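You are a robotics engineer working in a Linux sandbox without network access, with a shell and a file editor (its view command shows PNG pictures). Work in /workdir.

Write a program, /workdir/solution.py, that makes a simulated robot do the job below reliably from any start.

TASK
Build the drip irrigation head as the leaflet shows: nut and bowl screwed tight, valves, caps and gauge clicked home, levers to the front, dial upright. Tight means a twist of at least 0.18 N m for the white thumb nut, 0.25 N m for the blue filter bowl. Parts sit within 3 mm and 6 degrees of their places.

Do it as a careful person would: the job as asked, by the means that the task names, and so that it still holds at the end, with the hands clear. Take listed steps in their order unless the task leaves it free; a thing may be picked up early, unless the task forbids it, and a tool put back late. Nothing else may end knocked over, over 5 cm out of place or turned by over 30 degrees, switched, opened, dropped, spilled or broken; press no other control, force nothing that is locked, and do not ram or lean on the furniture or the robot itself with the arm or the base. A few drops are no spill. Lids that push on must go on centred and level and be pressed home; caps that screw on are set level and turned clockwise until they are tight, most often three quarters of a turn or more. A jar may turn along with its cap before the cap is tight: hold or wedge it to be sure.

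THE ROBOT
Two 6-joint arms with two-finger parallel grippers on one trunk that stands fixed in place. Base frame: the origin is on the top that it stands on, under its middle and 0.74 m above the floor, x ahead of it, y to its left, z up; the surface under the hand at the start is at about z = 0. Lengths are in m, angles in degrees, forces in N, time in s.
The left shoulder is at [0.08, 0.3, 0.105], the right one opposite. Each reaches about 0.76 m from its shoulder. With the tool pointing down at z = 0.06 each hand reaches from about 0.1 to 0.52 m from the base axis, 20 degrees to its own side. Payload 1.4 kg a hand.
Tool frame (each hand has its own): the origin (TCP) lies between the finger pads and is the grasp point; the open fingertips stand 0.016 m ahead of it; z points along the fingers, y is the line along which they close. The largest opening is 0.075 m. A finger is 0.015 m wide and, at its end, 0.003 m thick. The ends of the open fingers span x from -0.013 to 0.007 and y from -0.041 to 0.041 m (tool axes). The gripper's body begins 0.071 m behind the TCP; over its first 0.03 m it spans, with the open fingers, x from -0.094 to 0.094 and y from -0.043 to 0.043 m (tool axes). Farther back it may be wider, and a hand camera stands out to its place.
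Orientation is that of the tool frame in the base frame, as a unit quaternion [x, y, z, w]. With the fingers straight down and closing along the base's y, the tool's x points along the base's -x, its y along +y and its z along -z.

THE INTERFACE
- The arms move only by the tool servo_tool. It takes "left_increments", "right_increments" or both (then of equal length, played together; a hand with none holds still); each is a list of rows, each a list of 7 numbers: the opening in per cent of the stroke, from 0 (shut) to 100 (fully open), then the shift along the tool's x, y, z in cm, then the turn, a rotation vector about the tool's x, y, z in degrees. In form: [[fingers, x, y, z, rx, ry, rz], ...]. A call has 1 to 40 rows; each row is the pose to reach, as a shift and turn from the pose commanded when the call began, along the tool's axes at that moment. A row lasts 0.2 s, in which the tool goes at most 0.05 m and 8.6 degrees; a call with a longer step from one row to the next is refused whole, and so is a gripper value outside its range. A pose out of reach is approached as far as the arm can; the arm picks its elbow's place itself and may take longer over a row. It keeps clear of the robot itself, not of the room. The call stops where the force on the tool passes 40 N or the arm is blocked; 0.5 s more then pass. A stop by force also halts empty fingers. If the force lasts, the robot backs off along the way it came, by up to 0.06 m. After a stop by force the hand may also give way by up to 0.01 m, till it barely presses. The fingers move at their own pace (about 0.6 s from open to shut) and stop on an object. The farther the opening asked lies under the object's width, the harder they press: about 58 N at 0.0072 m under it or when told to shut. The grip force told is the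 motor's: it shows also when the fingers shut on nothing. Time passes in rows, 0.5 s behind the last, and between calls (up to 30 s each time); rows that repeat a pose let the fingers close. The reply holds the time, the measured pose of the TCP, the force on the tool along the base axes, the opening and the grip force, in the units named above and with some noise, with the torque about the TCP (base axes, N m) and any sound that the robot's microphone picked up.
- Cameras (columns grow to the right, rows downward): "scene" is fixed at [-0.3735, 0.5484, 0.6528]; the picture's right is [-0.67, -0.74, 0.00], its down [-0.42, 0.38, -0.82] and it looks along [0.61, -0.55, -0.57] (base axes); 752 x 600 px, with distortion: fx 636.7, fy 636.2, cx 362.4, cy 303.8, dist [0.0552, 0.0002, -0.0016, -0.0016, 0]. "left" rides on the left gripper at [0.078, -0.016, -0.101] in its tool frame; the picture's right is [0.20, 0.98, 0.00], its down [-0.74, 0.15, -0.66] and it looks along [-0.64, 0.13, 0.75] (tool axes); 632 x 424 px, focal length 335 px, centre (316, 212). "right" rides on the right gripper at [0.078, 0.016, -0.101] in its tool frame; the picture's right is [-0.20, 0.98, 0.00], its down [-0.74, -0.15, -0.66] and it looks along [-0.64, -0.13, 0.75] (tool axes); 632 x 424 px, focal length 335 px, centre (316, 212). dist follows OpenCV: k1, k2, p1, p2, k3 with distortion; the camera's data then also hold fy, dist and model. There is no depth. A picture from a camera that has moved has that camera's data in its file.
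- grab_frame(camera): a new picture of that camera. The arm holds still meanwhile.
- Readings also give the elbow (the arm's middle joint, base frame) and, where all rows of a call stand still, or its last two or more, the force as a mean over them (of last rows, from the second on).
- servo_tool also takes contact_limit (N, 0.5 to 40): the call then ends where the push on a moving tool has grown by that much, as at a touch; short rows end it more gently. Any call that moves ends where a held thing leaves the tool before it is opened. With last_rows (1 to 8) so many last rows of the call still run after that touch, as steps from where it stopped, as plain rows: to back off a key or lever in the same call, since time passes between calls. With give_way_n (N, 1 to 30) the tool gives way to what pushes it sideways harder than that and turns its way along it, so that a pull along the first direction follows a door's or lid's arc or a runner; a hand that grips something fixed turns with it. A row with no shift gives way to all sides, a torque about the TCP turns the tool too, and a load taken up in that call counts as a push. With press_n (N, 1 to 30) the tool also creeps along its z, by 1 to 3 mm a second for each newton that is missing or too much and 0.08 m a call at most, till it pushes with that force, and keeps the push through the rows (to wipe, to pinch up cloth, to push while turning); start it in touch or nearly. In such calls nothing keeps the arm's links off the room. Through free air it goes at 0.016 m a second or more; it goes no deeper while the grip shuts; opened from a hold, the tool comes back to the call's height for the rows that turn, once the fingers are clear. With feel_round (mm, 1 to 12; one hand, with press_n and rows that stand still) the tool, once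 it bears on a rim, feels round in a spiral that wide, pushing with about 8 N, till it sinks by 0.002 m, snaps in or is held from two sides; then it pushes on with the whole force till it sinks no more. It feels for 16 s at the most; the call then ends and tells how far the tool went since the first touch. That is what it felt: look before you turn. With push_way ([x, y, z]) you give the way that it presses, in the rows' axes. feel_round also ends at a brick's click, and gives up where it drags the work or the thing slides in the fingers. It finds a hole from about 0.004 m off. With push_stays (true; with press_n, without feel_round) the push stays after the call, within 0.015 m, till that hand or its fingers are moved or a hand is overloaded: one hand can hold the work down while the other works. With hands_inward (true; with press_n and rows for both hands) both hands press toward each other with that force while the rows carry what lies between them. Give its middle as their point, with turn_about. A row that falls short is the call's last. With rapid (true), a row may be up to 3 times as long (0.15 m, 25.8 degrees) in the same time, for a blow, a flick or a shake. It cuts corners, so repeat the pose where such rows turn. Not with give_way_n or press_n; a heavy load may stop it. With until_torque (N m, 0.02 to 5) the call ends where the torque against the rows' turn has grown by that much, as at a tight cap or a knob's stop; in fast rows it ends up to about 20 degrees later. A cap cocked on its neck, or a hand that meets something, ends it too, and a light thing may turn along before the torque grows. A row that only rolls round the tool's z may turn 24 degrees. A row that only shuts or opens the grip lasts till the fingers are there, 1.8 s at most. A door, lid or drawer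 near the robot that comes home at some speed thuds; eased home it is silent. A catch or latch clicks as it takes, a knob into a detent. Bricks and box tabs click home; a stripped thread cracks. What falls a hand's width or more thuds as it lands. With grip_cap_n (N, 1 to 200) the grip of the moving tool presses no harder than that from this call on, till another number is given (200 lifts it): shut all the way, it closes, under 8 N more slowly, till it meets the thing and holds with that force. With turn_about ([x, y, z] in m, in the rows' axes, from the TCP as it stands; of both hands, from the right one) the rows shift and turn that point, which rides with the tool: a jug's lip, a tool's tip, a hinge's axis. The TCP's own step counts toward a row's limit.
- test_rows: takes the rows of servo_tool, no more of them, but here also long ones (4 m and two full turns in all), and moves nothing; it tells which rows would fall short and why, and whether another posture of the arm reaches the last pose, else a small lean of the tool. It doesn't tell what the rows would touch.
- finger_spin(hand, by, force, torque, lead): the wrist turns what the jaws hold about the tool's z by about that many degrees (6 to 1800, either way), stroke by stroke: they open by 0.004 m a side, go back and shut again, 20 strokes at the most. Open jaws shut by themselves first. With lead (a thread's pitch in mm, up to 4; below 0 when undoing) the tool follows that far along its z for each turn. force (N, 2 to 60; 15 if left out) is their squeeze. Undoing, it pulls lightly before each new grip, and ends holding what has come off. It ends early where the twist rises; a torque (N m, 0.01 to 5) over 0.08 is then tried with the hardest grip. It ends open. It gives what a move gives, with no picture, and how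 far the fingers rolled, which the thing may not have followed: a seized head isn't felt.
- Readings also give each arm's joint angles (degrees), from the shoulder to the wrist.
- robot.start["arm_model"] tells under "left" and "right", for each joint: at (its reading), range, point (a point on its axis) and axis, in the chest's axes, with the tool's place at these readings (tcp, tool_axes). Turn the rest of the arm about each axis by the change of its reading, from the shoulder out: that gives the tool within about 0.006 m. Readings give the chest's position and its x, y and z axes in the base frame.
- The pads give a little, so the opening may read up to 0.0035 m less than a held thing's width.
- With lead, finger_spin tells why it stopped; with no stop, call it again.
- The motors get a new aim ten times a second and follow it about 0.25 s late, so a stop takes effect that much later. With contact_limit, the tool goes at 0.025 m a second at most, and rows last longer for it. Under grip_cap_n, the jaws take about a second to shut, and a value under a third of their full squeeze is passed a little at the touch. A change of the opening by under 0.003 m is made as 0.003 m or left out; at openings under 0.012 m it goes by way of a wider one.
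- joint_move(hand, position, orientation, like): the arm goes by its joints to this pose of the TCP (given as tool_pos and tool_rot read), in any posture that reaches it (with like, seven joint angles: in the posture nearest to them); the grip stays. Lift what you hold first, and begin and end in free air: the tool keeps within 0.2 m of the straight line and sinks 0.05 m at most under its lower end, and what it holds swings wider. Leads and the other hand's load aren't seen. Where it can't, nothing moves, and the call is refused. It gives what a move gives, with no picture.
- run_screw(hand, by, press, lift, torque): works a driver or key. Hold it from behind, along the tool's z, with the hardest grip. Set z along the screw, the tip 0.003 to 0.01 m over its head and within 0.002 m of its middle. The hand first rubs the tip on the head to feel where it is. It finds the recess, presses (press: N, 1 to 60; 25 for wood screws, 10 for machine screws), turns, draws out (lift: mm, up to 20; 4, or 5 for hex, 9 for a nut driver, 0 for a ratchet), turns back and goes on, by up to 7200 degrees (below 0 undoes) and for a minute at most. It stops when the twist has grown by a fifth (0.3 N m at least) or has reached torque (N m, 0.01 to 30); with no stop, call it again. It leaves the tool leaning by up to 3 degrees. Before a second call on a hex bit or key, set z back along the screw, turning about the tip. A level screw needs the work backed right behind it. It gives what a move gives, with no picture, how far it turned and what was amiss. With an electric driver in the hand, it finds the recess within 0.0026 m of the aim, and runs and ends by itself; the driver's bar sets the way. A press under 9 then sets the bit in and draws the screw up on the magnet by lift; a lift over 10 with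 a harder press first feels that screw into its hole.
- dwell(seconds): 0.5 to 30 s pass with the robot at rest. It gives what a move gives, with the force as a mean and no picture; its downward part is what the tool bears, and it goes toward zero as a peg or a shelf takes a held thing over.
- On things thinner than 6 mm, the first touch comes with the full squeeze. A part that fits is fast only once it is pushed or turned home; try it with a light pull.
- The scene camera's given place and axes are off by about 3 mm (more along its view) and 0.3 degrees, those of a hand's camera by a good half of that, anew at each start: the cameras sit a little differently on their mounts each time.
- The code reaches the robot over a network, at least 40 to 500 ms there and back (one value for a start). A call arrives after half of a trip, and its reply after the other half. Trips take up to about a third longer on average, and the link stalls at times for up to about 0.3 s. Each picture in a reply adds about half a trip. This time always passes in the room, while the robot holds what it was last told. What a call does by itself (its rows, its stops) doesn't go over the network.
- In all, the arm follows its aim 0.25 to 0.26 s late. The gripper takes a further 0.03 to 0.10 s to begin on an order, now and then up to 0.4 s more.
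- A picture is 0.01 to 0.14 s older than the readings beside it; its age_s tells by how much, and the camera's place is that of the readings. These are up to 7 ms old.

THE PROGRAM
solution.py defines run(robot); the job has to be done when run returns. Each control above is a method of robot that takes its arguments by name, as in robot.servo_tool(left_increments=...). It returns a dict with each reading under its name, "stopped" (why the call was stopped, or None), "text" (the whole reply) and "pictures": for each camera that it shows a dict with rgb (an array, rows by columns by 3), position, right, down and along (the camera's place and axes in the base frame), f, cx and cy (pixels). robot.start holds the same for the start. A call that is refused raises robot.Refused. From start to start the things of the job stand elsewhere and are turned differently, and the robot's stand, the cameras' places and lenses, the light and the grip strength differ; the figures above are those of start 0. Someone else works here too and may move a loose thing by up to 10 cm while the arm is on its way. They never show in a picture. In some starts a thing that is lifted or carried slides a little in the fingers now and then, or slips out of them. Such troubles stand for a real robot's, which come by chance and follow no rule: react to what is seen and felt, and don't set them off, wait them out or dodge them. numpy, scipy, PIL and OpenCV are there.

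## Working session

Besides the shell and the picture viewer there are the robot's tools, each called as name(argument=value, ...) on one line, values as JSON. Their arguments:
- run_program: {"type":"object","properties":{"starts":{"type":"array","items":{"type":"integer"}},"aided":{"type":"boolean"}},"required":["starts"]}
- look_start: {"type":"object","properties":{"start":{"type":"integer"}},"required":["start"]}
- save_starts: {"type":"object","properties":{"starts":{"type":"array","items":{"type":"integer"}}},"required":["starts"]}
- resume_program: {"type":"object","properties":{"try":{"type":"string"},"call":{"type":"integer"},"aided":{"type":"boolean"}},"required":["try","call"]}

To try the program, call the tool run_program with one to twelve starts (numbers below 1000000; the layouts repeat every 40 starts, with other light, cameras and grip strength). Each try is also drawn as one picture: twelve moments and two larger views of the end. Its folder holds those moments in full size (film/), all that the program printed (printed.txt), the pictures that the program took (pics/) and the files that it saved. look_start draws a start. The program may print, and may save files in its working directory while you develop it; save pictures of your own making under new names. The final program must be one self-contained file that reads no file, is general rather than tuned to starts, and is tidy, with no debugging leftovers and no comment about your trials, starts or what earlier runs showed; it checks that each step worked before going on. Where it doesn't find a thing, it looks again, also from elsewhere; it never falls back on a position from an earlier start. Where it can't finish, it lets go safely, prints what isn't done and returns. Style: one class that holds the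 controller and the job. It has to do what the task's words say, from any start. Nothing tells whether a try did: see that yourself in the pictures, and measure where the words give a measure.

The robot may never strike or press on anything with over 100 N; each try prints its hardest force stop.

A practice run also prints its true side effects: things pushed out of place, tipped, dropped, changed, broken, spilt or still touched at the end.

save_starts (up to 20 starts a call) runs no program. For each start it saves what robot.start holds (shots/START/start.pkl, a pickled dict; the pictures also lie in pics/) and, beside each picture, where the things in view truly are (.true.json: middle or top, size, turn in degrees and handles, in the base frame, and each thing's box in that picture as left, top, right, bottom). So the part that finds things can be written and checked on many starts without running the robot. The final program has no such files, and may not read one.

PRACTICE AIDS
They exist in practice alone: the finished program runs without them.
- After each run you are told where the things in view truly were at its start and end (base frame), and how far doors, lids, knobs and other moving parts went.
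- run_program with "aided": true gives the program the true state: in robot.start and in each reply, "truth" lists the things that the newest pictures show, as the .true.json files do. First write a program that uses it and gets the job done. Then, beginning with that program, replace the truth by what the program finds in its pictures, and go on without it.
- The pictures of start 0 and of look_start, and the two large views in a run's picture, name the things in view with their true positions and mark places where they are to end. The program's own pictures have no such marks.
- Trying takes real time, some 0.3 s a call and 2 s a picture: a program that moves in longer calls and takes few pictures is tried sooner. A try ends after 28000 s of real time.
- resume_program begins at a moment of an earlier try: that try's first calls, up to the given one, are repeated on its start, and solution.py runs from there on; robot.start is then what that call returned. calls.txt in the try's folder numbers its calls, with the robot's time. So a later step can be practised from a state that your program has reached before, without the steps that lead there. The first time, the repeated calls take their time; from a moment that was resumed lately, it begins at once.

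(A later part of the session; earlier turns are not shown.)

```bash
cd /workdir && cat src/60_do.py
```

```text
    # ------------------------------------------------------------ taking hold and letting go

    def choose_part(self, seat):
        """The part that is on its way to the seat already, or else the one that is easiest to get there.

        One that has gone missing is looked for first, on the seat too if it was lost there.
        """
        def candidates():
            return [part for part in self.loose_parts(seat.kind) if part.quality > 0.9]

        missing, seat.part = seat.part, None
        if self.knows(missing) and missing.kind is seat.kind:
            return missing
        if missing is not None and self.last_seen is not None:
            if length((self.last_seen - seat.pose[:3, 3])[:2]) < 0.06:
                self.take_stock(self.look_at(self.busy, apply(seat.loose.pose, seat.kind.middle)))
            self.search(self.all_found, self.last_seen, 4)
        if not self.search(candidates, self.last_seen):
            raise Trouble("no %s is to be seen" % seat.kind.name)
        return min(candidates(), key=lambda part: (not self.on_seat(part, seat), self.plan(part, seat).cost))

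    def bears_out(self, view, part):
        """Whether the view shows the part well at the place that it is thought to be."""
        kind, part.quality = part.kind, min(part.quality, 1.0)
        self.take_stock(view, part.pose[:3, 3])
        if part.kind is not kind or not self.knows(part):
            self.forget(part)
            raise Trouble("the %s is not where it was seen" % kind.name)
        return part.quality > 1.0

    def reach_for(self, part, seat):
        """Brings a hand over the part for a close look, and returns the plan that holds after it.

        A part that this look doesn't show well is looked at from above as well.
        """
        plan, asked, seen_from_above = self.plan(part, seat), False, False
        for _ in range(5):
            if not np.isfinite(plan.cost):
                self.forget(part)
                raise Trouble("the %s cannot be gripped where it lies" % seat.kind.name)
            arm, tool = plan.arm, part.pose @ plan.grasp
            self.take_over(arm)
            self.trying = tool
            self.travel(arm, self.leaning(arm, self.drawn_back(arm, tool), PADS), opening_for(part.kind, plan.grasp))
            if not self.bears_out(self.look(arm), part) and not seen_from_above:
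                seen_from_above = self.bears_out(self.look_at(arm, apply(part.pose, part.kind.middle)), part)
                if not seen_from_above:
                    self.forget(part)
                    raise Trouble("the %s does not show clearly" % seat.kind.name)
                plan = self.plan(part, seat)
                continue
            print("  seen %s q %.1f turn_known %s" % (part.kind.name, part.quality, part.turn_known), self.versus(part.kind, part.pose))  # dev
            if part.kind.turns and part.pose[2, 2] > 0.9 and not (part.turn_known or asked):
                self.search(lambda: part.turn_known, part.pose[:3, 3], 4)
                asked = True
            plan = self.plan(part, seat, settled=True)
            change = twist_between(self.drawn_back(arm, part.pose @ plan.grasp), self.tool_of(arm))
            print("  plan %s %.1f lean %.0f change" % (plan.arm.name, plan.cost, angle_between((part.pose @ plan.grasp)[:3, 2], -Z) / DEG), change / UNITS)  # dev
            in_place = length(change[:3]) < 0.02 and length(change[3:]) < 40 * DEG
            if np.isfinite(plan.cost) and plan.arm is arm and in_place:
                return plan
        raise Trouble("the %s does not stay in view" % seat.kind.name)

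    def come_down(self, arm, tool, place, clearance, deeper):
        """Brings the pads to the place from straight above."""
        self.approach(arm, tool, PADS, clearance, 1.0 * MM)
        free = arm.push
        for _ in range(3):
            self.sink(arm, PADS, place - deeper * Z, touching=False)
            height = apply(self.tool_of(arm), PADS)[2] - place[2]
            if height < 0.002 or arm.push > free + 6:
                break
        print("  at grasp", twist_between(tool, self.tool_of(arm)) / UNITS, arm.push - free)  # dev
        if height > 0.004:
            raise Trouble("the fingers stand on something")
        self.trim(arm, PADS, place, 1.5 * MM)

    def slip_in(self, arm, tool):
        """Brings the fingers to that pose along their own line, going on wherever the robot's guard stops them."""
        for back, within in ((0.024, 0.003), (0, 0.002)):
            goal = tool @ pose(-back * Z)
            for _ in range(3):
                with suppress(Trouble):
                    self.glide(arm, goal, pace=0.25, touching=True)
                miss = np.abs(apply(inverse(goal) @ self.tool_of(arm), PADS) - PADS)
                print("  slip in", back, twist_between(goal, self.tool_of(arm)) / UNITS, miss / MM, arm.force, self.guard_room_at(arm, goal[None]) / MM)  # dev
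                if miss[1] < within and miss.max() < 2 * within:
                    break
        if miss.max() > 0.005:
            raise Trouble("the fingers do not get round the part")

    def pick_up(self, part, plan):
        """Grips the part as planned and lifts it."""
        arm, kind, tool = plan.arm, part.kind, part.pose @ plan.grasp
        arm.opening, self.trying = opening_for(kind, plan.grasp), tool
        place, slanted = apply(tool, PADS), abs(tool[2, 1]) > SLANT
        if kind is RING:
            place -= 0.004 * Z * (not self.on_stand(part))
            self.come_down(arm, tool, place, 0.01, 0.002)
        elif slanted or self.guard_room_at(arm, shifted(tool, np.outer([0, 0.02], Z))).min() < GUARD_ROOM + 0.004:
            self.slip_in(arm, tool @ pose(-0.003 * slanted * Z))
        else:
            self.come_down(arm, tool, place, 0.018, 0)
        self.squeeze(arm, span_of(kind, plan.grasp), kind.squeeze, kind.name)
        tool = self.tool_of(arm)
        if kind is RING and part.pose[2, 2] > 0.99:
            tool = shifted(tool, (place - apply(tool, PADS))[2] * Z)
        self.forget(part)
        part.grasp = part.gripped = centred(kind, inverse(tool) @ part.pose)
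        part.gap, part.plan, part.troubles, arm.load = arm.gap, plan, 0, part
        self.glide(arm, self.lifted(arm, tool, plan.rise * Z))
        if abs(arm.gap - part.gap) > 0.003:
            self.glide(arm, tool, touching=True)
            self.let_go(arm, part.pose)
            raise Trouble("the %s slid through the fingers" % kind.name)
        if kind.lever:
            self.check_load(arm, lever_shows=True)

    def squeeze(self, arm, span, force, name):
        self.set_fingers(arm, 0, rows=5, grip_cap_n=force)
        if not max(span - 0.005, span / 3) < arm.gap < span + 0.003:
            raise Trouble("the fingers did not close on the %s (gap %.0f mm)" % (name, arm.gap / MM))

    def check_load(self, arm, lever_shows=False):
        """Looks how the load sits in the fingers: as it was gripped, unless it has clearly slid.

        A valve's turn is read only where its lever shows, which it doesn't before the socket of its colour.
        """
        view, load = self.look(arm), arm.load
        tool, others = self.tool_of(arm), self.surroundings(view)
        loosened = arm.gap < load.gap - 0.004 and load.kind is not RING

        def fitted(pitch, shift, swing, search, sunk=0, spin=0):
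            guess = tool @ motion(PADS, np.r_[0, 0, 0, pitch * DEG * Y]) @ load.gripped
            guess = guess @ pose(-sunk * MM * Z, about(2, spin * DEG))
            doubt = spread_at(spread([shift * MM, 0.5 * MM, shift * MM], np.array([0.5, swing, 0.5]) * DEG),
                              tool @ pose(PADS), guess[:3, 3])
            doubt[3:, 3:] += np.outer(guess[:3, 2], guess[:3, 2]) * (4 * DEG * lever_shows) ** 2
            return fit_model(view, in_shadow(load.kind.shape), guess, doubt, others, search)

        fit = best_fit(fitted(0, 0.8, 1.2, 0, spin=spin) for spin in ((0, -7, 7) if lever_shows else (0,)))
        slid = fitted(0, 4, 2, 28)
        score = max(fit.score, slid.score)
        if score < 0.5:
            far = [fitted(pitch, 4, 5, 20) for pitch in (-10, 10, -22, 22)]
            far += [fitted(0, 4, 2, 20, sunk) for sunk in (14, 24) if load.kind.height > 0.06]
            far += [fitted(pitch, 4, 8, 24, spin=spin) for pitch in (-36, 36, -54, 54, -72, 72) if score < 0.3
                    for spin in ((0, -40, 40) if load.kind.lever else (0,))]
            swung = max(far, key=lambda fit: fit.score * (fit.count > 25))
            slid = swung if swung.score > score + 0.15 else slid
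        print("  load %.2f %.1f" % (fit.score, fit.surprise), twist_between(load.gripped, inverse(tool) @ fit.pose) / UNITS, "slid %.2f" % slid.score, twist_between(load.gripped, inverse(tool) @ slid.pose) / UNITS, self.versus(load.kind, fit.pose))  # dev
        pixels = project(view, np.array([apply(one.pose, load.kind.middle) for one in (fit, slid)]))
        plain_to_see = length(pixels[1] - pixels[0]) > 4
        if slid.score > max(fit.score + (0.1 if plain_to_see or load.troubles else 0.3), 0.35):
            fit, load.gripped = slid, inverse(tool) @ slid.pose
            if lever_shows:
                fit = best_fit(fitted(0, 0.8, 1.2, 0, spin=spin) for spin in range(-24, 25, 8))
        if fit.score > 0.3:
            turned = read_turn(view, load.kind, fit.pose)
            if turned is not None and load.kind is HEAD and load.turn_known and turned[:3, 0] @ fit.pose[:3, 0] > 0.97:
                turned = turned_like(turned, fit.pose, 0.5)
            load.grasp = inverse(tool) @ (fit.pose if turned is None else turned)
            load.turn_known |= turned is not None
            load.gripped = turned_like(load.gripped, load.grasp)
        if loosened:
            load.gap, load.troubles = arm.gap, load.troubles + 1
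            raise Trouble("the %s has slid and hangs by its end" % load.kind.name)

    def let_go(self, arm, target):
        """Leaves the load at the target, and draws the hand back to where it has it in view."""
        self.relax(arm)
        part, arm.load = arm.load, None
        part.pose, part.quality = target, 1.0
        self.parts.append(part)
        opening = 0.013 if part.kind is RING else opening_for(part.kind, inverse(part.grasp)) - 0.002
        self.set_fingers(arm, opening, rows=3)
        self.draw_back(arm)

    def draw_back(self, arm):
        tool = self.tool_of(arm)
        above = self.lifted(arm, tool, 0.02 * Z)
        path = self.line_to(arm, above, PADS) + self.line_to(arm, self.drawn_back(arm, tool), PADS, above)
        self.follow(arm, path, 0.4, 2, touching=True)

    # ------------------------------------------------------------ bringing a part to a place

    def holding_at(self, arm, target, height=None):
        """The tool's pose with the load at the target, or with its foot at that height over it."""
        return shifted(target, 0 if height is None else (height - target[2, 3]) * Z) @ inverse(arm.load.grasp)

    def foot_of(self, arm):
        return (self.tool_of(arm) @ arm.load.grasp)[:3, 3]

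    def carry(self, arm):
        """Carries the load over the best place for it, and returns the place and the pose to rest at."""
        place, target = self.choose_place(arm, False)
        for _ in range(3):
            self.trying = self.holding_at(arm, target)
            self.places_used += [place] * all(place is not used for used in self.places_used)
            height = 0.158 if place.final and place.kind is RING else target[2, 3] + place.rise + 0.006
            self.travel(arm, self.leaning(arm, self.holding_at(arm, target, height), arm.load.grasp[:3, 3]))
            self.check_load(arm)
            before, (place, target) = target, self.choose_place(arm, True)
            turned = angle_between(self.trying[:3, 0], self.holding_at(arm, target)[:3, 0])
            if length(target[:3, 3] - before[:3, 3]) < 0.002 and turned < 20 * DEG:
                return place, target
        raise Trouble("the %s does not sit still in the fingers" % arm.load.kind.name)

    def pass_rim(self, arm, target, rim, bottom, narrow):
        """Lowers the load's foot past a rim; where it stands on the rim, it lifts it and tries round about."""
        entry, depth = max(rim - 0.004, bottom), max(rim - 0.014, bottom - 0.002 * narrow)
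        for offset in SEEK:
            aim = shifted(target, offset)
            self.approach(arm, self.holding_at(arm, aim, entry), arm.load.grasp[:3, 3], rim + 0.004 - entry,
                          (0.6 if narrow else 1.5) * MM)
            if narrow or offset.any():
                self.check_load(arm)
                self.trim(arm, arm.load.grasp[:3, 3], aim[:3, 3], 0.4 * MM)
            foot, goal = arm.load.grasp[:3, 3], self.holding_at(arm, aim, entry)
            print("  over rim %.0f" % (rim / MM), twist_between(target, self.tool_of(arm) @ arm.load.grasp) / UNITS)  # dev
            free, flex = arm.push, FLEX * min(1, angle_between(goal[:3, 2], -Z) / (25 * DEG)) ** 2
            self.sink(arm, foot, apply(goal, foot), self.line_to(arm, self.holding_at(arm, aim, depth), foot, goal))
            rest = arm.aim
            for force in (0, 3, 8) if narrow else (0, 3):
                if force:
                    self.press(arm, rest, foot, force)
                print("  sunk", force, twist_between(target, self.tool_of(arm) @ arm.load.grasp) / UNITS, arm.push - free, self.versus(arm.load.kind, target))  # dev
                height = self.foot_of(arm)[2] + flex * max(arm.push - free, 0)
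                if self.snaps or height < max(rim - 0.0035, (rim + bottom) / 2):
                    return
            self.glide(arm, self.holding_at(arm, aim, rim + 0.007), foot, touching=True)
        raise Trouble("the %s does not go in" % arm.load.kind.name)

    def set_down(self, arm, place, target):
        """Lowers the load until it rests at the target."""
        height = target[2, 3]
        for rim, following in zip(place.rims, place.rims[1:] + [None]):
            self.pass_rim(arm, target, rim, height if following is None else following + 0.005, following is None)
        if place.pushed:
            return self.push_home(arm)
        foot = arm.load.grasp[:3, 3]
        if not place.rims:
            self.approach(arm, self.holding_at(arm, target), foot, 0.008, 1.5 * MM)
            self.sink(arm, foot, target[:3, 3] - 0.003 * Z)
        for press in (0.002, 0.006, 0.012):
            print("  down", twist_between(target, self.tool_of(arm) @ arm.load.grasp) / UNITS, arm.push, self.versus(arm.load.kind, target))  # dev
            if self.foot_of(arm)[2] < height + (0.0015 if place.rims else 0.0028):
                return
            self.glide(arm, self.holding_at(arm, target, height - press), foot, touching=True)
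        allowed = 0.004 if place.rims or place.final else 0.011 * (1 + arm.load.troubles)
        if self.foot_of(arm)[2] > height + allowed:
            raise Trouble("the %s does not come down to its place" % arm.load.kind.name)

    def push_home(self, arm):
        """Pushes the load down, ever harder, until it clicks."""
        rest = arm.aim
        for force in range(8, 45, 4):
            if self.snaps or self.press(arm, rest, arm.load.grasp[:3, 3], force)["stopped"]:
                break
        print("  pushed", force, arm.force, self.foot_of(arm) / MM, self.versus(arm.load.kind, self.tool_of(arm) @ arm.load.grasp))  # dev
        self.drive(arm, [rest], 0.25)
        if not self.snaps:
            raise Trouble("the %s did not click home" % arm.load.kind.name)

    def press_ring(self, part, seat):
        """Presses down the ring where it hangs cocked on the neck.

        While its high side stands over the neck, both fingertips tip that side down and draw it off the neck's top.
        Once it is all round the neck, they take the neck between them and push the ring to the shoulder.
        """
        high = np.arctan2(-part.pose[1, 2], -part.pose[0, 2])
        steep = part.pose[2, 2] < np.cos(19 * DEG)
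        gap, radius, across, depth = (0.03, 0.017, 0, 0.07) if steep else (0.053, 0, 90, 0.057)
        spot = make_place(RING, pose(seat.pose[:3, 3] * [1, 1, 0] + radius * heading(high) + depth * Z))
        spins, tilts = lattice(high + (across + np.array([0, 12, -12, 180, 192, 168])) * DEG,
                               np.arange(168, 193, 6) * DEG).T
        ways = pose(axes=about(2, spins) @ about(1, tilts)) @ pose(-TIPS)
        costs = np.array([self.grasp_costs(arm, part, spot, ways) + self.turn_away(arm, spot.pose @ ways, False)
                          + 2 * np.abs(np.sin(spins - high - across * DEG)) for arm in self.arms])
        if not np.isfinite(costs.min()):
            raise Trouble("neither hand can press the ring down")
        side, best = np.unravel_index(costs.argmin(), costs.shape)
        arm, tool = self.arms[side], spot.pose @ ways[best]
        self.take_over(arm)
        self.trying = tool
        self.travel(arm, self.leaning(arm, shifted(tool, (0.155 - depth) * Z), TIPS), gap)
        self.look(arm)
        self.approach(arm, tool, TIPS, (0.088 if steep else 0.08) - depth, 0.8 * MM)
        drawn = shifted(tool, 0.01 * steep * heading(high))
        path = self.line_to(arm, tool, TIPS) + self.line_to(arm, drawn, TIPS, tool)
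        self.follow(arm, path, 0.1, 2, touching=True)
        print("  ring pressed", arm.name, steep, twist_between(tool, self.tool_of(arm)) / UNITS, arm.force, self.versus(RING, seat.pose))  # dev
        if not steep and apply(self.tool_of(arm), TIPS)[2] > depth + 0.006:
            self.press(arm, arm.aim, TIPS, 6)
            print("  harder", twist_between(tool, self.tool_of(arm)) / UNITS, arm.force, self.versus(RING, seat.pose))  # dev
        self.relax(arm)

    # ------------------------------------------------------------ screwing

    def best_stroke(self, part, seat):
        """The arm that can turn the part farthest at a time, and its tool poses along that stroke."""
        tilts = np.array([0, 8, -8, 16, -16, 24, -24]) * DEG
        grasps = pose(seat.thread.grip * Z, about(2, -SPINS)[:, None] @ about(1, np.pi - tilts)) @ pose(-PADS)
        place = make_place(part.kind, seat.loose.pose)
        place.rise, strokes = -0.005, []
        for arm in self.arms:
            costs = self.grasp_costs(arm, part, place, grasps)
            for first, tilt in np.argwhere(np.isfinite(costs)):
                spins = np.roll(np.arange(len(SPINS)), -first)
                spins = spins[:np.argmin(np.isfinite(costs[spins, tilt]))]
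                merit = len(spins) - 0.25 * costs[spins, tilt].sum() - abs(tilts[tilt]) / (5 * DEG)
                if len(spins) > 3:
                    strokes.append((merit, arm, place.pose @ grasps[spins, tilt]))
        if not strokes:
            raise Trouble("neither hand can turn the %s" % part.kind.name)
        return max(strokes, key=lambda stroke: stroke[0])[1:]

    def withstands(self, arm, tool, axis, twist):
        """Turns the gripped part on in small steps, and tells whether it holds out against that twist."""
        held = 0
        for angle in np.arange(3, 25, 3) * DEG:
            self.follow(arm, [self.angles_for(arm, motion(axis, np.r_[0, 0, -0.003, -angle * Z]) @ tool)], 0.3, 2, True)
            print("  firm %.0f" % (angle / DEG), arm.twist, twist_between(tool, self.tool_of(arm)) / UNITS)  # dev
            held += arm.twist > twist
            if held == 2 or arm.twist > 1.3 * twist:
                return True
        return False

    def screw_tight(self, part, seat):
        """Turns the part clockwise, stroke by stroke, until it takes clearly more twist than it has to hold."""
        kind, thread = part.kind, seat.thread
        arm, tools = self.best_stroke(part, seat)
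        at = door = int(np.abs(self.angles_for(arm, tools)[:, 5]).argmin())
        travel, step = seat.loose.pose[2, 3] - seat.pose[2, 3], thread.pitch / len(SPINS)
        sunk = np.clip(seat.loose.pose[2, 3] - part.pose[2, 3], 0, travel)
        opening, self.trying = min(kind.width + 0.015, STROKE), tools[door]
        self.take_over(arm)
        self.travel(arm, self.leaning(arm, shifted(tools[door], (kind.height - thread.grip + 0.02) * Z), PADS), opening)
        self.look(arm)
        self.glide(arm, shifted(tools[door], -sunk * Z))
        print("  stroke", arm.name, len(tools), door, "lean %.0f" % (angle_between(tools[0, :3, 2], -Z) / DEG))  # dev
        twists, firm, tight = [], False, False
        for _ in range(int((travel + 3 * thread.pitch) / step / (len(tools) - 1)) + 4):
            stroke = shifted(tools, -min(sunk, travel) * Z)
            self.follow(arm, self.angles_for(arm, stroke[at::-1]), hold=2)
            self.trim(arm, PADS, apply(stroke[0], PADS), 1.2 * MM)
            force = np.interp((sunk - travel) / thread.pitch, (1, 3), (30, 58)) if firm else 22
            self.squeeze(arm, kind.width, force, kind.name)
            running = np.clip(np.median(twists), 0.04, 0.14) if twists else 0.1
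            tight = firm and self.withstands(arm, self.tool_of(arm), seat.pose[:3, 3], running + 1.5 * thread.twist)
            if not tight:
                pace = 1.0 if sunk + len(tools) * step < travel - 0.2 * thread.pitch else 0.55
                path = self.angles_for(arm, shifted(stroke[1 + 2 * firm:], -0.004 * Z))
                stopped = self.follow(arm, path, pace, 2, True, until_torque=0.16)["stopped"]
                twists.append(arm.twist)
            at = int(length(twist_between(self.tool_of(arm), stroke)[:, 3:]).argmin())
            sunk += at * step
            part.pose = shifted(seat.loose.pose, -min(sunk, travel) * Z)
            print("  stroke at %d sunk %.1f" % (at, sunk / MM), arm.twist, twist_between(stroke[at], self.tool_of(arm)) / UNITS, self.versus(kind, seat.pose))  # dev
            arm.opening = opening
            self.relax(arm, 3)
            if tight:
                break
            firm = bool(stopped) or twists[-1] > running + 0.12 or sunk > travel + 0.7 * thread.pitch
        self.follow(arm, self.angles_for(arm, stroke[np.linspace(at, door, abs(at - door) + 1, dtype=int)]), hold=2)
        self.glide(arm, shifted(stroke[door], max(kind.height - thread.grip + 0.02, 0.05) * Z))
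        if not tight:
            raise Trouble("the %s does not come tight" % kind.name)

    # ------------------------------------------------------------ the job

    def tick_off(self, part, seat):
        part.pose, part.fitted, seat.done = turned_like(seat.pose, part.pose), True, True

    def inspect_ring(self, arm, part, seat):
        """Looks how the ring lies round the neck, and ticks its seat off if it is down on the shoulder."""
        tool = self.tool_of(arm)
        self.glide(arm, shifted(tool, (0.17 - tool[2, 3]) * Z), touching=True)
        for _ in range(3):
            view = self.look_at(arm, seat.pose[:3, 3] + 0.01 * Z)
            others = self.surroundings(view, but=part)
            doubt = spread([0.7 * MM] * 3, [DEG] * 3)
            down = fit_model(view, RING.shape, shifted(seat.pose, MM * Z), doubt, others, 0, (3, 2, 2))
            fit = find_ring(view, [*(self.bench @ RING_ON_NECK), shifted(seat.pose, 0.02 * Z)], others)
            print("  ring %.2f %.2f n %d tilt %.0f high %.0f z %.1f" % (down.score, fit.score, fit.count, np.arccos(fit.pose[2, 2]) / DEG, np.arctan2(-fit.pose[1, 2], -fit.pose[0, 2]) / DEG, fit.pose[2, 3] / MM), self.versus(RING, seat.pose))  # dev
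            if down.score > max(fit.score - 0.17, 0.5):
                return self.tick_off(part, seat)
            if fit.score > 0.55:
                part.pose = fit.pose
                return None
        self.forget(part)
        raise Trouble("the ring is not on the neck")

    def inspect(self, view, part, seat):
        """Ticks the seat off if the view shows the part sitting there."""
        kind = part.kind
        doubt = spread(np.array([0.5, 0.5, 3]) * MM, np.array([2, 2, 0.01]) * DEG)
        others = self.surroundings(view, but=part)
        fit = best_fit(fit_model(view, kind.shape, shifted(seat.pose, rise * Z), doubt, others)
                       for rise in (0, 0.004, 0.008))
        miss = twist_between(seat.pose, fit.pose)
        print("  inspect %s score %.2f n %d" % (kind.name, fit.score, fit.count), miss / UNITS, self.versus(kind, seat.pose))  # dev
        if fit.score < 0.35 or length(miss[:3]) > 0.003:
            part.pose = part.pose if fit.score < 0.35 else fit.pose
            self.take_stock(view, seat.pose[:3, 3])
            raise Trouble("the %s does not sit right" % kind.name)
        self.tick_off(part, seat)

    def advance(self, seat):
        """Takes a part one move nearer to being fitted at the seat."""
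        if self.busy.load is None:
            part = seat.part = self.choose_part(seat)
            away = length((part.pose - seat.pose)[:2, 3])
            set_on = away < 0.004 and self.on_seat(part, seat) and part.pose[2, 3] < seat.loose.pose[2, 3] + 0.003
            if set_on and seat.thread:
                self.screw_tight(part, seat)
                return self.inspect(self.look(self.busy), part, seat)
            if set_on and part.kind is PACK:
                return self.inspect(self.look_at(self.busy, seat.pose[:3, 3]), part, seat)
            if part.kind is RING and away < 0.01:
                self.press_ring(part, seat)
                return self.inspect_ring(self.busy, part, seat)
            self.pick_up(part, self.reach_for(part, seat))
        arm, part = self.busy, self.busy.load
        if not self.deliver(arm).final or seat.thread:
            return
        if seat.final.pushed:
            self.tick_off(part, seat)
        elif part.kind is RING:
            self.inspect_ring(arm, part, seat)
        else:
            self.inspect(self.look(arm), part, seat)

    def deliver(self, arm):
        """Brings the load to its next place, and returns that place."""
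        place, target = self.carry(arm)
        print("  to", "final" if place.final else "spare", target[:3, 3] / MM, "lean %.0f" % (angle_between(self.holding_at(arm, target)[:3, 2], -Z) / DEG))  # dev
        self.snaps = 0
        try:
            self.set_down(arm, place, target)
        except Trouble:
            if arm.load is not None and place.rims:
                clear = self.holding_at(arm, target, target[2, 3] + place.rise)
                self.glide(arm, clear, arm.load.grasp[:3, 3], touching=True)
            raise
        self.let_go(arm, target)
        return place

    def back_off(self):
        """After a trouble, lifts the hand clear and notes its pose as one to avoid."""
        arm = self.busy
        self.fallen = next((seat.kind for seat in self.seats if not seat.done), None)
        if self.trying is not None:
            self.failed.append(self.trying)
        self.trying = None
        if arm.load is not None:
            arm.load.troubles += 1
            if arm.load.troubles > 1:
                self.send_aside(arm.load)
        elif arm.opening < 0.001:
            self.set_fingers(arm, max(arm.gap + 0.012, 0.02))
        if self.tool_of(arm)[2, 3] < 0.22:
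            self.draw_back(arm)

    def persist(self, step, done, troubles):
        """Repeats the step until done() holds, backing off after each trouble; tells whether it came to that."""
        action = step
        for _ in range(2 * troubles + 12):
            try:
                if action is step and (done() or troubles <= 0):
                    break
                action()
                action = step
            except Trouble as trouble:
                print("Trouble: %s." % trouble)
                troubles -= action is step
                action = self.back_off if action is step else step
        return done()

    def fill(self, seat):
        self.failed, self.places_used, self.last_seen, self.fallen = [], [], None, None
        if not self.persist(lambda: self.advance(seat), lambda: seat.done, 16):
            raise Trouble("the %s could not be fitted" % seat.kind.name)

    def prepare(self):
        self.find_bench()
        self.make_seats()
        for arm in self.arms:
            self.find_errors(arm)
        self.search(self.all_found)

    def clear_away(self):
        """Puts down what a hand still holds, and parks both arms."""
        def step():
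            arm = self.busy
            if arm.load is not None:
                self.send_aside(arm.load)
                self.deliver(arm)
            self.take_over(self.other(arm))
            self.take_over(arm)

        def parked():
            return all(arm.load is None and np.abs(arm.q - parked_posture(arm)).max() <= 5 * DEG for arm in self.arms)

        self.persist(step, parked, 4)

    def build(self):
        try:
            self.prepare()
            for seat in self.seats:
                self.fill(seat)
        except Trouble as trouble:
            print("Stopped: %s." % trouble)
        self.clear_away()
        left = [seat.kind.name for seat in self.seats if not seat.done] if self.seats else ["all parts"]
        print("Not fitted: %s." % ", ".join(left) if left else "The head is built.")
```

```bash
cd /workdir && cat dev/gslid.py; echo ------; cat dev/ld.py; echo -----; cat dev/gset.py; echo ----; ls /tmp/held_* ; cat /tmp/ed.py
```

```text
from data import *
import re
def gmodel(p):
    return joined(rod((p[0],p[1]),p[2],"brass"),rod((p[1],p[3]),p[4],"brass"),rod((p[3],p[5]),p[6],"black"),rod((p[5],p[7]),p[8],"black"),rod((p[7],p[7]+0.4),p[9],"white"))
name=sys.argv[1]; H=[h for h in pickle.load(open('/tmp/held_%s.pkl'%name,'rb')) if h['truth']]
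step=int(sys.argv[2]) if len(sys.argv)>2 else 1
models={'now':None}

res={m:[] for m in models}
for h in H[::step]:
    n=h['n']; kind=KN[n['load'][0]]; tool=n['tool']; guess=tool@n['load'][1]; s=int(re.search(r'start(\d+)',h['f']).group(1))
    W=pose(origin(s%40))@inverse(n['bench']); c=[t for t in h['truth'] if kind_of(t) is kind]
    if not c or not n['anchored']: continue
    def err(p):
        mid=apply(W@p,kind.middle+[-0.008*kind.lever,0,0]); return min(length(mid-t['centre']) for t in c)/MM
    if err(guess)>25: continue
    v=view_of(h['f'],n); others=joined(placed(FIXTURES,n['bench']),*[placed(KN[k].shape,P) for k,P,_ in n['parts']],n['robot'],n['leaflet'])
    for m,shape in models.items():
        shape=kind.shape if shape is None else shape
        def fitted(shift,swing,search):
            doubt=spread_at(spread([shift*MM,0.5*MM,shift*MM],np.array([0.5,swing,0.5])*DEG),tool@pose(PADS),guess[:3,3])
            return fit_model(v,in_shadow(shape),guess,doubt,others,search)
        a,b=fitted(0.8,1.2,0),fitted(4,2,28)
        px=project(v,np.array([apply(o.pose,kind.middle) for o in (a,b)]))
        res[m].append((a.score,b.score,err(guess),err(a.pose),err(b.pose),length(px[1]-px[0]),s,h['t']))
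for m,r in res.items():
    r=np.array(r); good=r[:,2]<3
    print(name,m,len(r),'score %.3f %.3f'%tuple(r[good,:2].mean(0)),'err guess/fit/slid',r[good,2:5].mean(0).round(2),'slid err>4:',(r[good,4]>4).sum())
    bad=r[good&(r[:,4]>r[:,3]+2)]; bad=bad[np.argsort(bad[:,0]-bad[:,1])][:5]
    for x in bad: print('    false',x.round(2))
------
"""ld.py RUN_startS pic..: overlay of the held part's model as held / as fitted with freedom"""
from state import *
ims=[]
for a in sys.argv[1:]:
    run,pic=a.split(':'); A,arm,v=restore(run,int(pic)); load=arm.load; tool=A.tool_of(arm); others=A.surroundings(v)
    def fitted(shift,swing,search):
        guess=tool@load.gripped
        doubt=spread_at(spread([shift*MM,0.5*MM,shift*MM],np.array([0.5,swing,0.5])*DEG),tool@pose(PADS),guess[:3,3])
        return fit_model(v,in_shadow(load.kind.shape),guess,doubt,others,search)
    for f in (fitted(0.05,0.05,0),fitted(0.8,1.2,0),fitted(4,2,28)):
        print(a,'%.2f'%f.score,f.count,(twist_between(load.gripped,inverse(tool)@f.pose)/UNITS).round(1))
        im=draw(v,f.edges,f.match,4); c=(project(v,apply(f.pose,load.kind.middle[None]))[0]*4).astype(int)
        im=np.pad(im,((320,320),(320,320),(0,0)))[c[1]+100:c[1]+540,c[0]+80:c[0]+560]
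        ims.append(np.clip(im.astype(float)*1.5,0,255).astype(np.uint8))
cv2.imwrite('/workdir/v/a.png',np.vstack([np.hstack(ims[k:k+3]) for k in range(0,len(ims),3)]))
-----
"""collects all looks with a held part of a kind and the truth beside it -> /tmp/held_<kind>.pkl"""
from ov import *
out={}
for run in sorted(glob.glob('/workdir/runs/03[0-46]_start*')+glob.glob('/workdir/runs/04[2-9]_start*')):
    if not os.path.exists(run+'/log.pkl'): continue
    pics,L=runpics(run)
    for f,c,r,i in pics:
        n=[x for x in L[i+1:i+3] if x[0]=='note:look']
        if n and n[0][1]['load']:
            n=n[0][1]; k=n['load'][0].split()[-1]
            out.setdefault(k,[]).append(dict(f=f,n={a:n[a] for a in ('camera','tool','gap','bench','load','parts','robot','leaflet','anchored','arm') if a in n},truth=L[i][2].get('truth'),t=r['t']))
for k,v in out.items(): pickle.dump(v,open('/tmp/held_%s.pkl'%k,'wb')); print(k,len(v))
----
/tmp/held_bowl.pkl
/tmp/held_cap.pkl
/tmp/held_gauge.pkl
/tmp/held_head.pkl
/tmp/held_nut.pkl
/tmp/held_pack.pkl
/tmp/held_ring.pkl
/tmp/held_valve.pkl
import re
def sub(f,a,b,n=1):
    s=open(f).read(); assert s.count(a)==n,(f,a[:60],s.count(a)); open(f,'w').write(s.replace(a,b))
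def between(f,a,b,new):
    s=open(f).read(); i=s.index(a); j=s.index(b,i); open(f,'w').write(s[:i]+new+s[j:])
M,V,F,P,A,J,L,D=['/workdir/src/%s.py'%n for n in '10_models 20_vision 25_find 26_parts 30_arm 40_job 50_plan 60_do'.split()]
```

```bash
cd /workdir && cat dev/slides.py; cat runs/045_start343/printed.txt | head -40
```

```text
import re,glob,numpy as np
def vec(s): return np.array([float(x) for x in s.split()])
n=0
for f in sorted(glob.glob('/workdir/runs/03[0-46]_start*/dbg.txt')+glob.glob('/workdir/runs/04[2-9]_start*/dbg.txt')+glob.glob('/workdir/runs/0[5-9]*_start*/dbg.txt')):
    kind='';prev=''
    for l in open(f):
        if l.startswith('=='): kind=l.split()[1]
        m=re.match(r'  load ([\d.]+) ([\d.]+) \[(.*?)\] slid ([\d.]+) \[(.*?)\] \| T d=\[(.*?)\] yaw (\S+) tilt (\d+)',l)
        if m:
            n+=1; a,b,s,d=float(m[1]),float(m[4]),vec(m[5]),vec(m[6]); big=np.linalg.norm(s[:3])>2.5 or abs(s[4])>5
            D=np.linalg.norm(d)
            if b>max(a+0.1,0.35) and big and kind!='ring' or 3.5<D<40 and kind!='ring': print(f.split('/')[3].replace('_start',':'),kind[:4],'REAL' if D>2.6 else 'false',a,b,s.round(0).astype(int).tolist(),d.astype(int).tolist(),'t'+m[8],'<',prev[:14].strip())
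        if not l.startswith('    '): prev=l
print(n)
Trouble: the fingers did not close on the pack (gap 0 mm).
Trouble: the pack is not where it was seen.
Trouble: the head did not click home.
Trouble: the head does not show clearly.
The head is built.
```

```bash
cd /workdir && nproc && cat dev/data.py | head -60 && cat dev/state.py && grep -n "note" dev/x_dev.py | head -20
```

```text
2
from ov import *
KIND_OF={'ring':RING,'pack':PACK,'nut':NUT,'cap':CAP,'bowl':BOWL,'gauge':GAUGE,'head':HEAD}
def kind_of(t):
    w=t['name'].split(); return VALVES[w[0]] if w[-1]=='valve' else KIND_OF.get(w[-1])
def true_pose(t,k):
    c=np.array(t['centre'],float)
    if t['tilt']==0:
        c[2]=t['foot_top_z'][0]
        if 'valve' in k.name: c[0]+=0.008
        return pose(c,about(2,(t['yaw']+90)*DEG))
    return pose(c,about(2,t['yaw']*DEG)@about(1,t['tilt']*DEG))@pose([0,0,-k.height/2])
def all_truth(run,s):
    """start truth, merged over the pictures"""
    L=runlog(sorted(glob.glob(f'/workdir/runs/{run}*'),key=len)[0]); T={}
    for t in truth(s%40)+[t for n,kw,r in L for t in (r.get('truth') or [])]:
        if kind_of(t): T.setdefault((t['name'],tuple(np.round(np.array(t['centre'])[:2]/0.02))),t)
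    out=[]
    for t in T.values():
        if not any(u['name']==t['name'] and length(np.array(u['centre'])-t['centre'])<0.012 for u in out): out.append(t)
    return out
def views_of(run):
    for p,(f,n,r,after) in looks(run).items():
        v=view_of(f,n); v.robot=n['robot']; v.anchored=n['anchored']; v.n=n; v.no=p; v.truth=r.get('truth'); yield v
RUNS=[(os.path.basename(r),int(r.split('start')[1])) for r in sorted(glob.glob('/workdir/runs/02[2-3]_*'))]
"""restore(run,pic): an Assembler as it was at that look, and the view"""
from ov import *
class R:
    def note(self,*a,**k): pass
def restore(name,pic):
    run=sorted(glob.glob(f'/workdir/runs/{name}*'),key=len)[0]; pics,L=runpics(run)
    r=R(); r.start=dict(L[0][2]); r.start['pictures']={c:loadpic(f'{run}/pics/000_{c}.png') for c in ('scene','left','right')}
    A=Assembler(r); A.versus=lambda *a:''
    f,c,last,i=[p for p in pics if int(os.path.basename(p[0]).split('_')[0])==pic][0]
    j=[k for k in range(i+1,i+3) if L[k][0]=='note:look'][0]; n=L[j][1]
    A.read(last)
    for arm in A.arms:
        for x in L[:j+1]:
            if x[0]=='note:look' and x[1]['arm']==arm.name and x[1]['sighting'] is not None:
                arm.sightings.append(x[1]['sighting'])
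                if len(arm.sightings)<8: calibrate(arm)
        if arm.sightings: calibrate(arm); calibrate(arm)
        arm.aim=arm.q.copy()
    A.bench,A.leaflet=n['bench'],n['leaflet']; A.make_seats()
    A.parts=[SimpleNamespace(kind=KN[k],pose=P,fitted=ft,quality=2.0,turn_known=True) for k,P,ft in n['parts']]
    for p in A.parts:
        if p.fitted: min((s for s in A.seats if s.kind is p.kind and not s.done),key=lambda s:length(s.pose[:3,3]-p.pose[:3,3])).done=True
    arm=A.busy=[a for a in A.arms if a.name==n['arm']][0]; arm.q,arm.play=n['q'],n['play']
    if n['load']:
        arm.load=SimpleNamespace(kind=KN[n['load'][0]],grasp=n['load'][1],gripped=n['load'][1],turn_known=True,troubles=0,fitted=False,quality=2.0,gap=arm.gap)
    v=view_of(f,n); v.robot=n['robot']; v.anchored=n['anchored']; A.truth=L[i][2].get('truth')
    return A,arm,v
```

```bash
cd /workdir && cat src/20_vision.py
```

```text
# ---------------------------------------------------------------- pictures and models in them

def make_view(picture):
    """A picture freed of lens distortion, with its pinhole camera."""
    rgb = np.ascontiguousarray(picture["rgb"]).astype(np.uint8)
    f, cx, cy = picture["f"], picture["cx"], picture["cy"]
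    if picture.get("dist") is not None:
        lens = np.array([[f, 0, cx], [0, picture.get("fy", f), cy], [0, 0, 1.0]])
        ideal = np.array([[f, 0, cx], [0, f, cy], [0, 0, 1.0]])
        maps = cv2.initUndistortRectifyMap(lens, np.array(picture["dist"], float), None, ideal,
                                           rgb.shape[1::-1], cv2.CV_32FC1)
        rgb = cv2.remap(rgb, *maps, cv2.INTER_CUBIC, borderMode=cv2.BORDER_REPLICATE)
    axes = np.array([picture["right"], picture["down"], picture["along"]], float).T
    axes = Rotation.from_matrix(axes).as_matrix()
    return SimpleNamespace(image=cv2.GaussianBlur(rgb.astype(np.float32), (0, 0), 0.6), f=f,
                           centre=np.array([cx, cy]), size=np.array(rgb.shape[1::-1]),
                           pose=pose(picture["position"], axes), screens=[], steps={})


def project(view, points):
    local = (np.asarray(points) - view.pose[:3, 3]) @ view.pose[:3, :3]
    return view.f * local[..., :2] / np.maximum(local[..., 2:], 1e-3) + view.centre


def rays(view, pixels):
    flat = (np.asarray(pixels) - view.centre) / view.f
    return unit(np.concatenate([flat, np.ones_like(flat[..., :1])], -1)) @ view.pose[:3, :3].T


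def on_plane(view, pixels, height):
    way = rays(view, pixels)
    eye = view.pose[:3, 3]
    return eye + way * ((height - eye[2]) / np.minimum(way[..., 2:], -1e-3))


def inside(view, pixels, margin=3):
    return ((pixels >= margin) & (pixels < view.size - 1 - margin)).all(-1)


def sample(image, pixels):
    grid = pixels.reshape(len(pixels), -1, 2).astype(np.float32)
    values = cv2.remap(image, grid[..., 0], grid[..., 1], cv2.INTER_LINEAR, borderMode=cv2.BORDER_REPLICATE)
    return values.reshape(pixels.shape[:-1] + image.shape[2:])


def cast(solids, eye, ways):
    """Distance, number of the solid (-1 for the bench) and colour that each ray meets first."""
    depth = np.where(ways[:, 2] < 0, (-0.0005 - eye[2]) / np.minimum(ways[:, 2], -1e-6), 9.0)
    which = np.full(len(ways), -1)
    colour = np.tile(np.array(COLOURS["bench"], float), (len(ways), 1))
    to = solids["centre"] - eye
    along = ways @ to.T
    ray, solid = np.nonzero((to * to).sum(1) - along ** 2 < (solids["half"] ** 2).sum(1))
    if not len(ray):
        return depth, which, colour
    axes, half = solids["axes"][solid], solids["half"][solid]
    start = np.einsum("ni,nij->nj", -to, solids["axes"])[solid]
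    way = np.einsum("ni,nij->nj", ways[ray], axes) + 1e-12
    entries = (-np.sign(way) * half - start) / way
    leave = ((np.sign(way) * half - start) / way).min(1)
    face = entries.argmax(1)
    enter = entries.max(1)
    normal = -np.sign(way) * np.eye(3)[face]
    a = (way[:, :2] ** 2).sum(1)
    nearest = -(start[:, :2] * way[:, :2]).sum(1) / a
    miss = ((start[:, :2] + nearest[:, None] * way[:, :2]) ** 2).sum(1)
    is_round = solids["round"][solid]
    chord = np.sqrt(np.maximum(half[:, 0] ** 2 - miss, 0) / a)
    wall = is_round & (nearest - chord >= enter)
    enter = np.where(wall, nearest - chord, enter)
    leave = np.where(is_round, np.minimum(leave, nearest + chord), leave)
    chord = np.sqrt(np.maximum(solids["bore"][solid] ** 2 - miss, 0) / a)
    in_bore = np.abs(enter - nearest) < chord
    enter = np.where(in_bore, nearest + chord, enter)
    radial = unit((start + enter[:, None] * way) * [1, 1, 0])
    normal = np.where(in_bore[:, None], -radial, np.where(wall[:, None], radial, normal))
    shade = (0.76 + solids["top_light"][solid] * (axes[:, 2] * normal).sum(1)) * np.where(in_bore, 0.45, 1)
    hits = np.nonzero((enter < leave) & (enter > 0) & (enter < depth[ray]))[0]
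    hits = hits[np.argsort(-enter[hits])]
    depth[ray[hits]], which[ray[hits]] = enter[hits], solid[hits]
    colour[ray[hits]] = solids["colour"][solid[hits]] * shade[hits, None]
    return depth, which, colour


def screen_depth(view, ways):
    """Distance to the robot's own parts along each ray."""
    depth = np.full(len(ways), np.inf)
    for planes in view.screens:
        slope = ways @ planes[:, :3].T + 1e-12
        reach = -(planes[:, :3] @ view.pose[:3, 3] + planes[:, 3]) / slope
        enter = np.where(slope < 0, reach, 0).max(1)
        hit = enter < np.where(slope > 0, reach, np.inf).min(1)
        depth[hit] = np.minimum(depth[hit], enter[hit])
    return depth


def outline_points(solid, eye, step):
    """Points and tangents, in the solid's own frame, along all that may show as an edge."""
    half = solid["half"]
    points, tangents = [], []

    def line(middle, axis):
        count = max(1, int(round(2 * half[axis] / step)))
        points.append(middle + np.outer((2 * np.arange(count) + 1) / count - 1, np.eye(3)[axis] * half[axis]))
        tangents.append(np.tile(np.eye(3)[axis], (count, 1)))

    if not solid["round"]:
        for axis in range(3):
            for signs in ((0, 1, 1), (0, 1, -1), (0, -1, 1), (0, -1, -1)):
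                middle = np.roll(signs, axis) * half
                if ((eye - middle) * middle > 0).any():
                    line(middle, axis)
        return np.vstack(points), np.vstack(tangents)
    for radius in (half[0], solid["bore"]):
        if radius > 0:
            angles = np.linspace(0, 2 * np.pi, max(6, int(2 * np.pi * radius / step)), endpoint=False)
            c, s = np.cos(angles), np.sin(angles)
            for end in (-1, 1):
                points.append(np.c_[radius * c, radius * s, np.full(len(c), end * half[2])])
                tangents.append(np.c_[-s, c, 0 * c])
    distance = np.hypot(*eye[:2])
    if distance > half[0]:
        for side in (-1, 1):
            line(half[0] * heading(np.arctan2(eye[1], eye[0]) + side * np.arccos(half[0] / distance)), 2)
    return np.vstack(points), np.vstack(tangents)


def colour_code(log_rgb):
    """Brightness and two hue parts, weighted by how far each can be trusted."""
    return log_rgb @ np.array([[0.33, 1.3, 0.65], [0.34, -1.3, 0.65], [0.33, 0, -1.3]], np.float32)


def expected_edges(view, solids, others=None, spacing=4.0):
    """The edges of the solids that the view should show, each with its change of colour."""
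    eye = view.pose[:3, 3]
    scene = solids if others is None else np.concatenate([solids, others])
    to = solids["centre"] - eye
    distance, radius = np.linalg.norm(to, axis=1), np.linalg.norm(solids["half"], axis=1)
    cone = np.arctan(np.linalg.norm(view.size) / 2 / view.f) + np.arcsin(np.minimum(radius / distance, 1))
    seen = np.nonzero(solids["traced"] & (to @ view.pose[:3, 2] > distance * np.cos(cone)))[0]
    points, tangents, owners = [np.zeros((0, 3))], [np.zeros((0, 3))], [np.zeros(0, int)]
    for number in seen:
        solid = solids[number]
        step = spacing * distance[number] / view.f * (2.5 if radius[number] > 0.1 else 1)
        p, t = outline_points(solid, -to[number] @ solid["axes"], step)
        points.append(p @ solid["axes"].T + solid["centre"])
        tangents.append(t @ solid["axes"].T)
        owners.append(np.full(len(p), number))
    points, tangents, owners = np.vstack(points), np.vstack(tangents), np.concatenate(owners)
    pixels = project(view, points)
    keep = inside(view, pixels) & ((points - eye) @ view.pose[:3, 2] > 0.03) & (points[:, 2] > -0.02)
    points, tangents, owners, pixels = points[keep], tangents[keep], owners[keep], pixels[keep]
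    run = project(view, points + tangents * 1e-4) - pixels
    normals = unit(run[:, ::-1] * [1, -1])
    ways = rays(view, np.vstack([pixels - 0.8 * normals, pixels + 0.8 * normals]))
    lift = max(0.0, -(points[:, 2].min() if len(points) else 0.0))
    scene = scene.copy()
    scene["centre"][:, 2] += lift
    depth, which, colour = (v.reshape((2, len(points)) + v.shape[1:]) for v in cast(scene, eye + lift * Z, ways))
    range_ = np.linalg.norm(points - eye, axis=1)
    tolerance = 0.003 + np.sqrt(2 * scene["half"][owners, :2].min(1) * range_ / view.f)
    own = (which == owners) & (np.abs(depth - range_) < tolerance)
    change = colour_code(np.log(colour[1] + 12) - np.log(colour[0] + 12))
    change[((which >= 0) & scene["shiny"][which]).any(0) & (colour.min(2) > 70).all(0), 0] = 0
    hidden = screen_depth(view, ways).reshape(2, -1) < depth
    keep = own.any(0) & (depth > range_ - tolerance).all(0) & ~hidden.any(0)
    keep &= np.linalg.norm(change, axis=1) > 0.1
    keep &= np.linalg.norm(run, axis=1) > 0.2 * 1e-4 * view.f / range_
    return SimpleNamespace(points=points[keep], normals=normals[keep], change=change[keep])


def agreement(step, change):
    """How well the seen steps of colour bear out the expected ones: near 1 for a clear match."""
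    size = np.linalg.norm(change, axis=-1)
    along = (step * change).sum(-1) / size
    across = np.sqrt(np.maximum((step * step).sum(-1) - along ** 2, 0))
    return (along - 0.5 * across) / (0.45 * size + 0.03)


def trace_edges(view, edges, pixels, reach):
    """Offset along each normal to the best matching edge in the picture, and its strength."""
    offsets = np.arange(-reach - 2, reach + 2.01, 0.5)
    line = pixels[:, None] + offsets[:, None] * edges.normals[:, None]
    side = (edges.normals[:, ::-1] * [1, -1])[:, None]
    profile = sum(sample(view.image, line + k * side) for k in (-1.2, 0, 1.2)) / 3
    before, after, offsets = profile[:, :-4], profile[:, 4:], offsets[2:-2]
    score = agreement(colour_code(np.log(after + 12) - np.log(before + 12)), edges.change[:, None])
    peak = (score[:, 1:-1] >= score[:, :-2]) & (score[:, 1:-1] > score[:, 2:])
    merit = np.tanh(np.maximum(score[:, 1:-1], 0)) * np.exp(-0.5 * (offsets[1:-1] / reach) ** 2) * peak
    best = merit.argmax(1) + 1
    rows = np.arange(len(best))
    strength = np.where(peak[rows, best - 1], np.clip(score[rows, best], 0, 1), 0)
    slope = ((after - before) * (after - before)[rows, best][:, None]).sum(-1)
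    for _ in range(3):
        best = np.clip(best + (slope[rows, best + 1] > slope[rows, best]) * 1
                       - (slope[rows, best - 1] > slope[rows, best]) * 1, 1, len(offsets) - 2)
    left, middle, right = (slope[rows, best + k] for k in (-1, 0, 1))
    fraction = np.clip(0.5 * (left - right) / np.minimum(left - 2 * middle + right, -1e-6), -1, 1)
    return offsets[best] + 0.5 * fraction, strength


def edge_slopes(view, points, normals, pivot):
    """Pixels that each edge moves along its normal for a twist about the pivot."""
    local = (points - view.pose[:3, 3]) @ view.pose[:3, :3]
    by_local = view.f / local[:, 2:] * np.c_[normals, -(normals * local[:, :2]).sum(1) / local[:, 2]]
    by_point = by_local @ view.pose[:3, :3].T
    return np.c_[by_point, np.cross(points - pivot, by_point)]


def edge_scores(view, edges, place, coarse):
    """How well some of the edges match the picture at each of the places that place(points) gives."""
    if coarse not in view.steps:
        code = colour_code(np.log(cv2.GaussianBlur(view.image, (0, 0), 0.7 * coarse) + 12))
        gain = (1.1 + 1.1 * coarse) / 8
        view.steps[coarse] = [gain * cv2.Sobel(code, cv2.CV_32F, *d) for d in ((1, 0), (0, 1))]
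    chosen = slice(None, None, 1 + len(edges.points) // 260)
    grid = place(edges.points[chosen])
    normals = edges.normals[chosen].astype(np.float32)
    step = sum(sample(image, grid) * normals[:, None, k, None] for k, image in enumerate(view.steps[coarse]))
    return np.clip(agreement(step, edges.change[chosen, None].astype(np.float32)), -0.2, 1).mean(0)


def lattice(*spans):
    return np.stack(np.meshgrid(*spans, indexing="ij"), -1).reshape(-1, len(spans))


def best_shift(view, edges, reach):
    """The shift in the picture, by reach pixels at most, with which the edges match best."""
    stride = 1 if reach <= 8 else 2 if reach <= 40 else 3
    span = np.arange(-(reach // stride), reach // stride + 1) * stride
    shifts = lattice(span, span)
    scores = edge_scores(view, edges, lambda points: project(view, points)[:, None] + shifts, stride)
    return shifts[(scores - 0.06 * (shifts ** 2).sum(1) / reach ** 2).argmax()]


def fit_model(view, shape, guess, covariance, others=None, search=0, reaches=(6, 4, 2.5, 2)):
    """The pose near the guess at which the shape's edges match the picture.

    The covariance tells how far the guess may be off, as a twist about its origin. With search,
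    the best shift within so many pixels is taken first.
    """
    stiffness = np.linalg.inv(covariance)
    found = SimpleNamespace(pose=guess, score=0.0, count=0, information=np.zeros((6, 6)), surprise=0.0)
    for reach in ((None,) if search else ()) + tuple(reaches):
        edges = expected_edges(view, placed(shape, found.pose), others, 4.0 if reach else 3.0)
        if len(edges.points) < 8:
            found.score, found.count = 0.0, len(edges.points)
            return found
        pixels = project(view, edges.points)
        if reach is None:
            offset = edges.normals @ best_shift(view, edges, int(search))
            strength, scale = np.ones(len(offset)), 1e3
        else:
            offset, strength = trace_edges(view, edges, pixels, reach)
            scale = 0.35 + 0.2 * reach
        targets = pixels + offset[:, None] * edges.normals
        local = apply(inverse(found.pose), edges.points)
        noise = (0.6 if reach and reach < 3 else 1.2 if reach else 4.0) * max(1.0, np.sqrt(len(local) / 150))
        for iteration in range(5):
            points = apply(found.pose, local)
            miss = ((targets - project(view, points)) * edges.normals).sum(1)
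            width = scale * (3.0, 2.0, 1.4, 1.0, 1.0)[iteration]
            weight = strength * (strength > 0.15) / (1 + (miss / width) ** 2) ** 2 / noise ** 2
            slopes = edge_slopes(view, points, edges.normals, found.pose[:3, 3])
            found.information = slopes.T @ (slopes * weight[:, None])
            drift = twist_between(guess, found.pose)
            found.pose = nudged(found.pose, np.linalg.solve(found.information + stiffness,
                                                            slopes.T @ (weight * miss) - stiffness @ drift))
        merit = np.minimum(np.linalg.norm(edges.change, axis=1), 0.6)
        match = np.minimum(strength / 0.6, 1) * np.exp(-0.5 * (miss / 0.9) ** 2)
        found.score, found.count = float(match @ merit / merit.sum()), len(local)
        found.edges, found.match, found.miss = edges, match, miss  # dev
    found.drift = drift = twist_between(guess, found.pose)
    found.surprise = float(np.sqrt(drift @ stiffness @ drift))
    found.covariance = np.linalg.inv(found.information + stiffness)  # dev
    return found


def best_fit(fits):
    return max(fits, key=lambda fit: fit.score)
```

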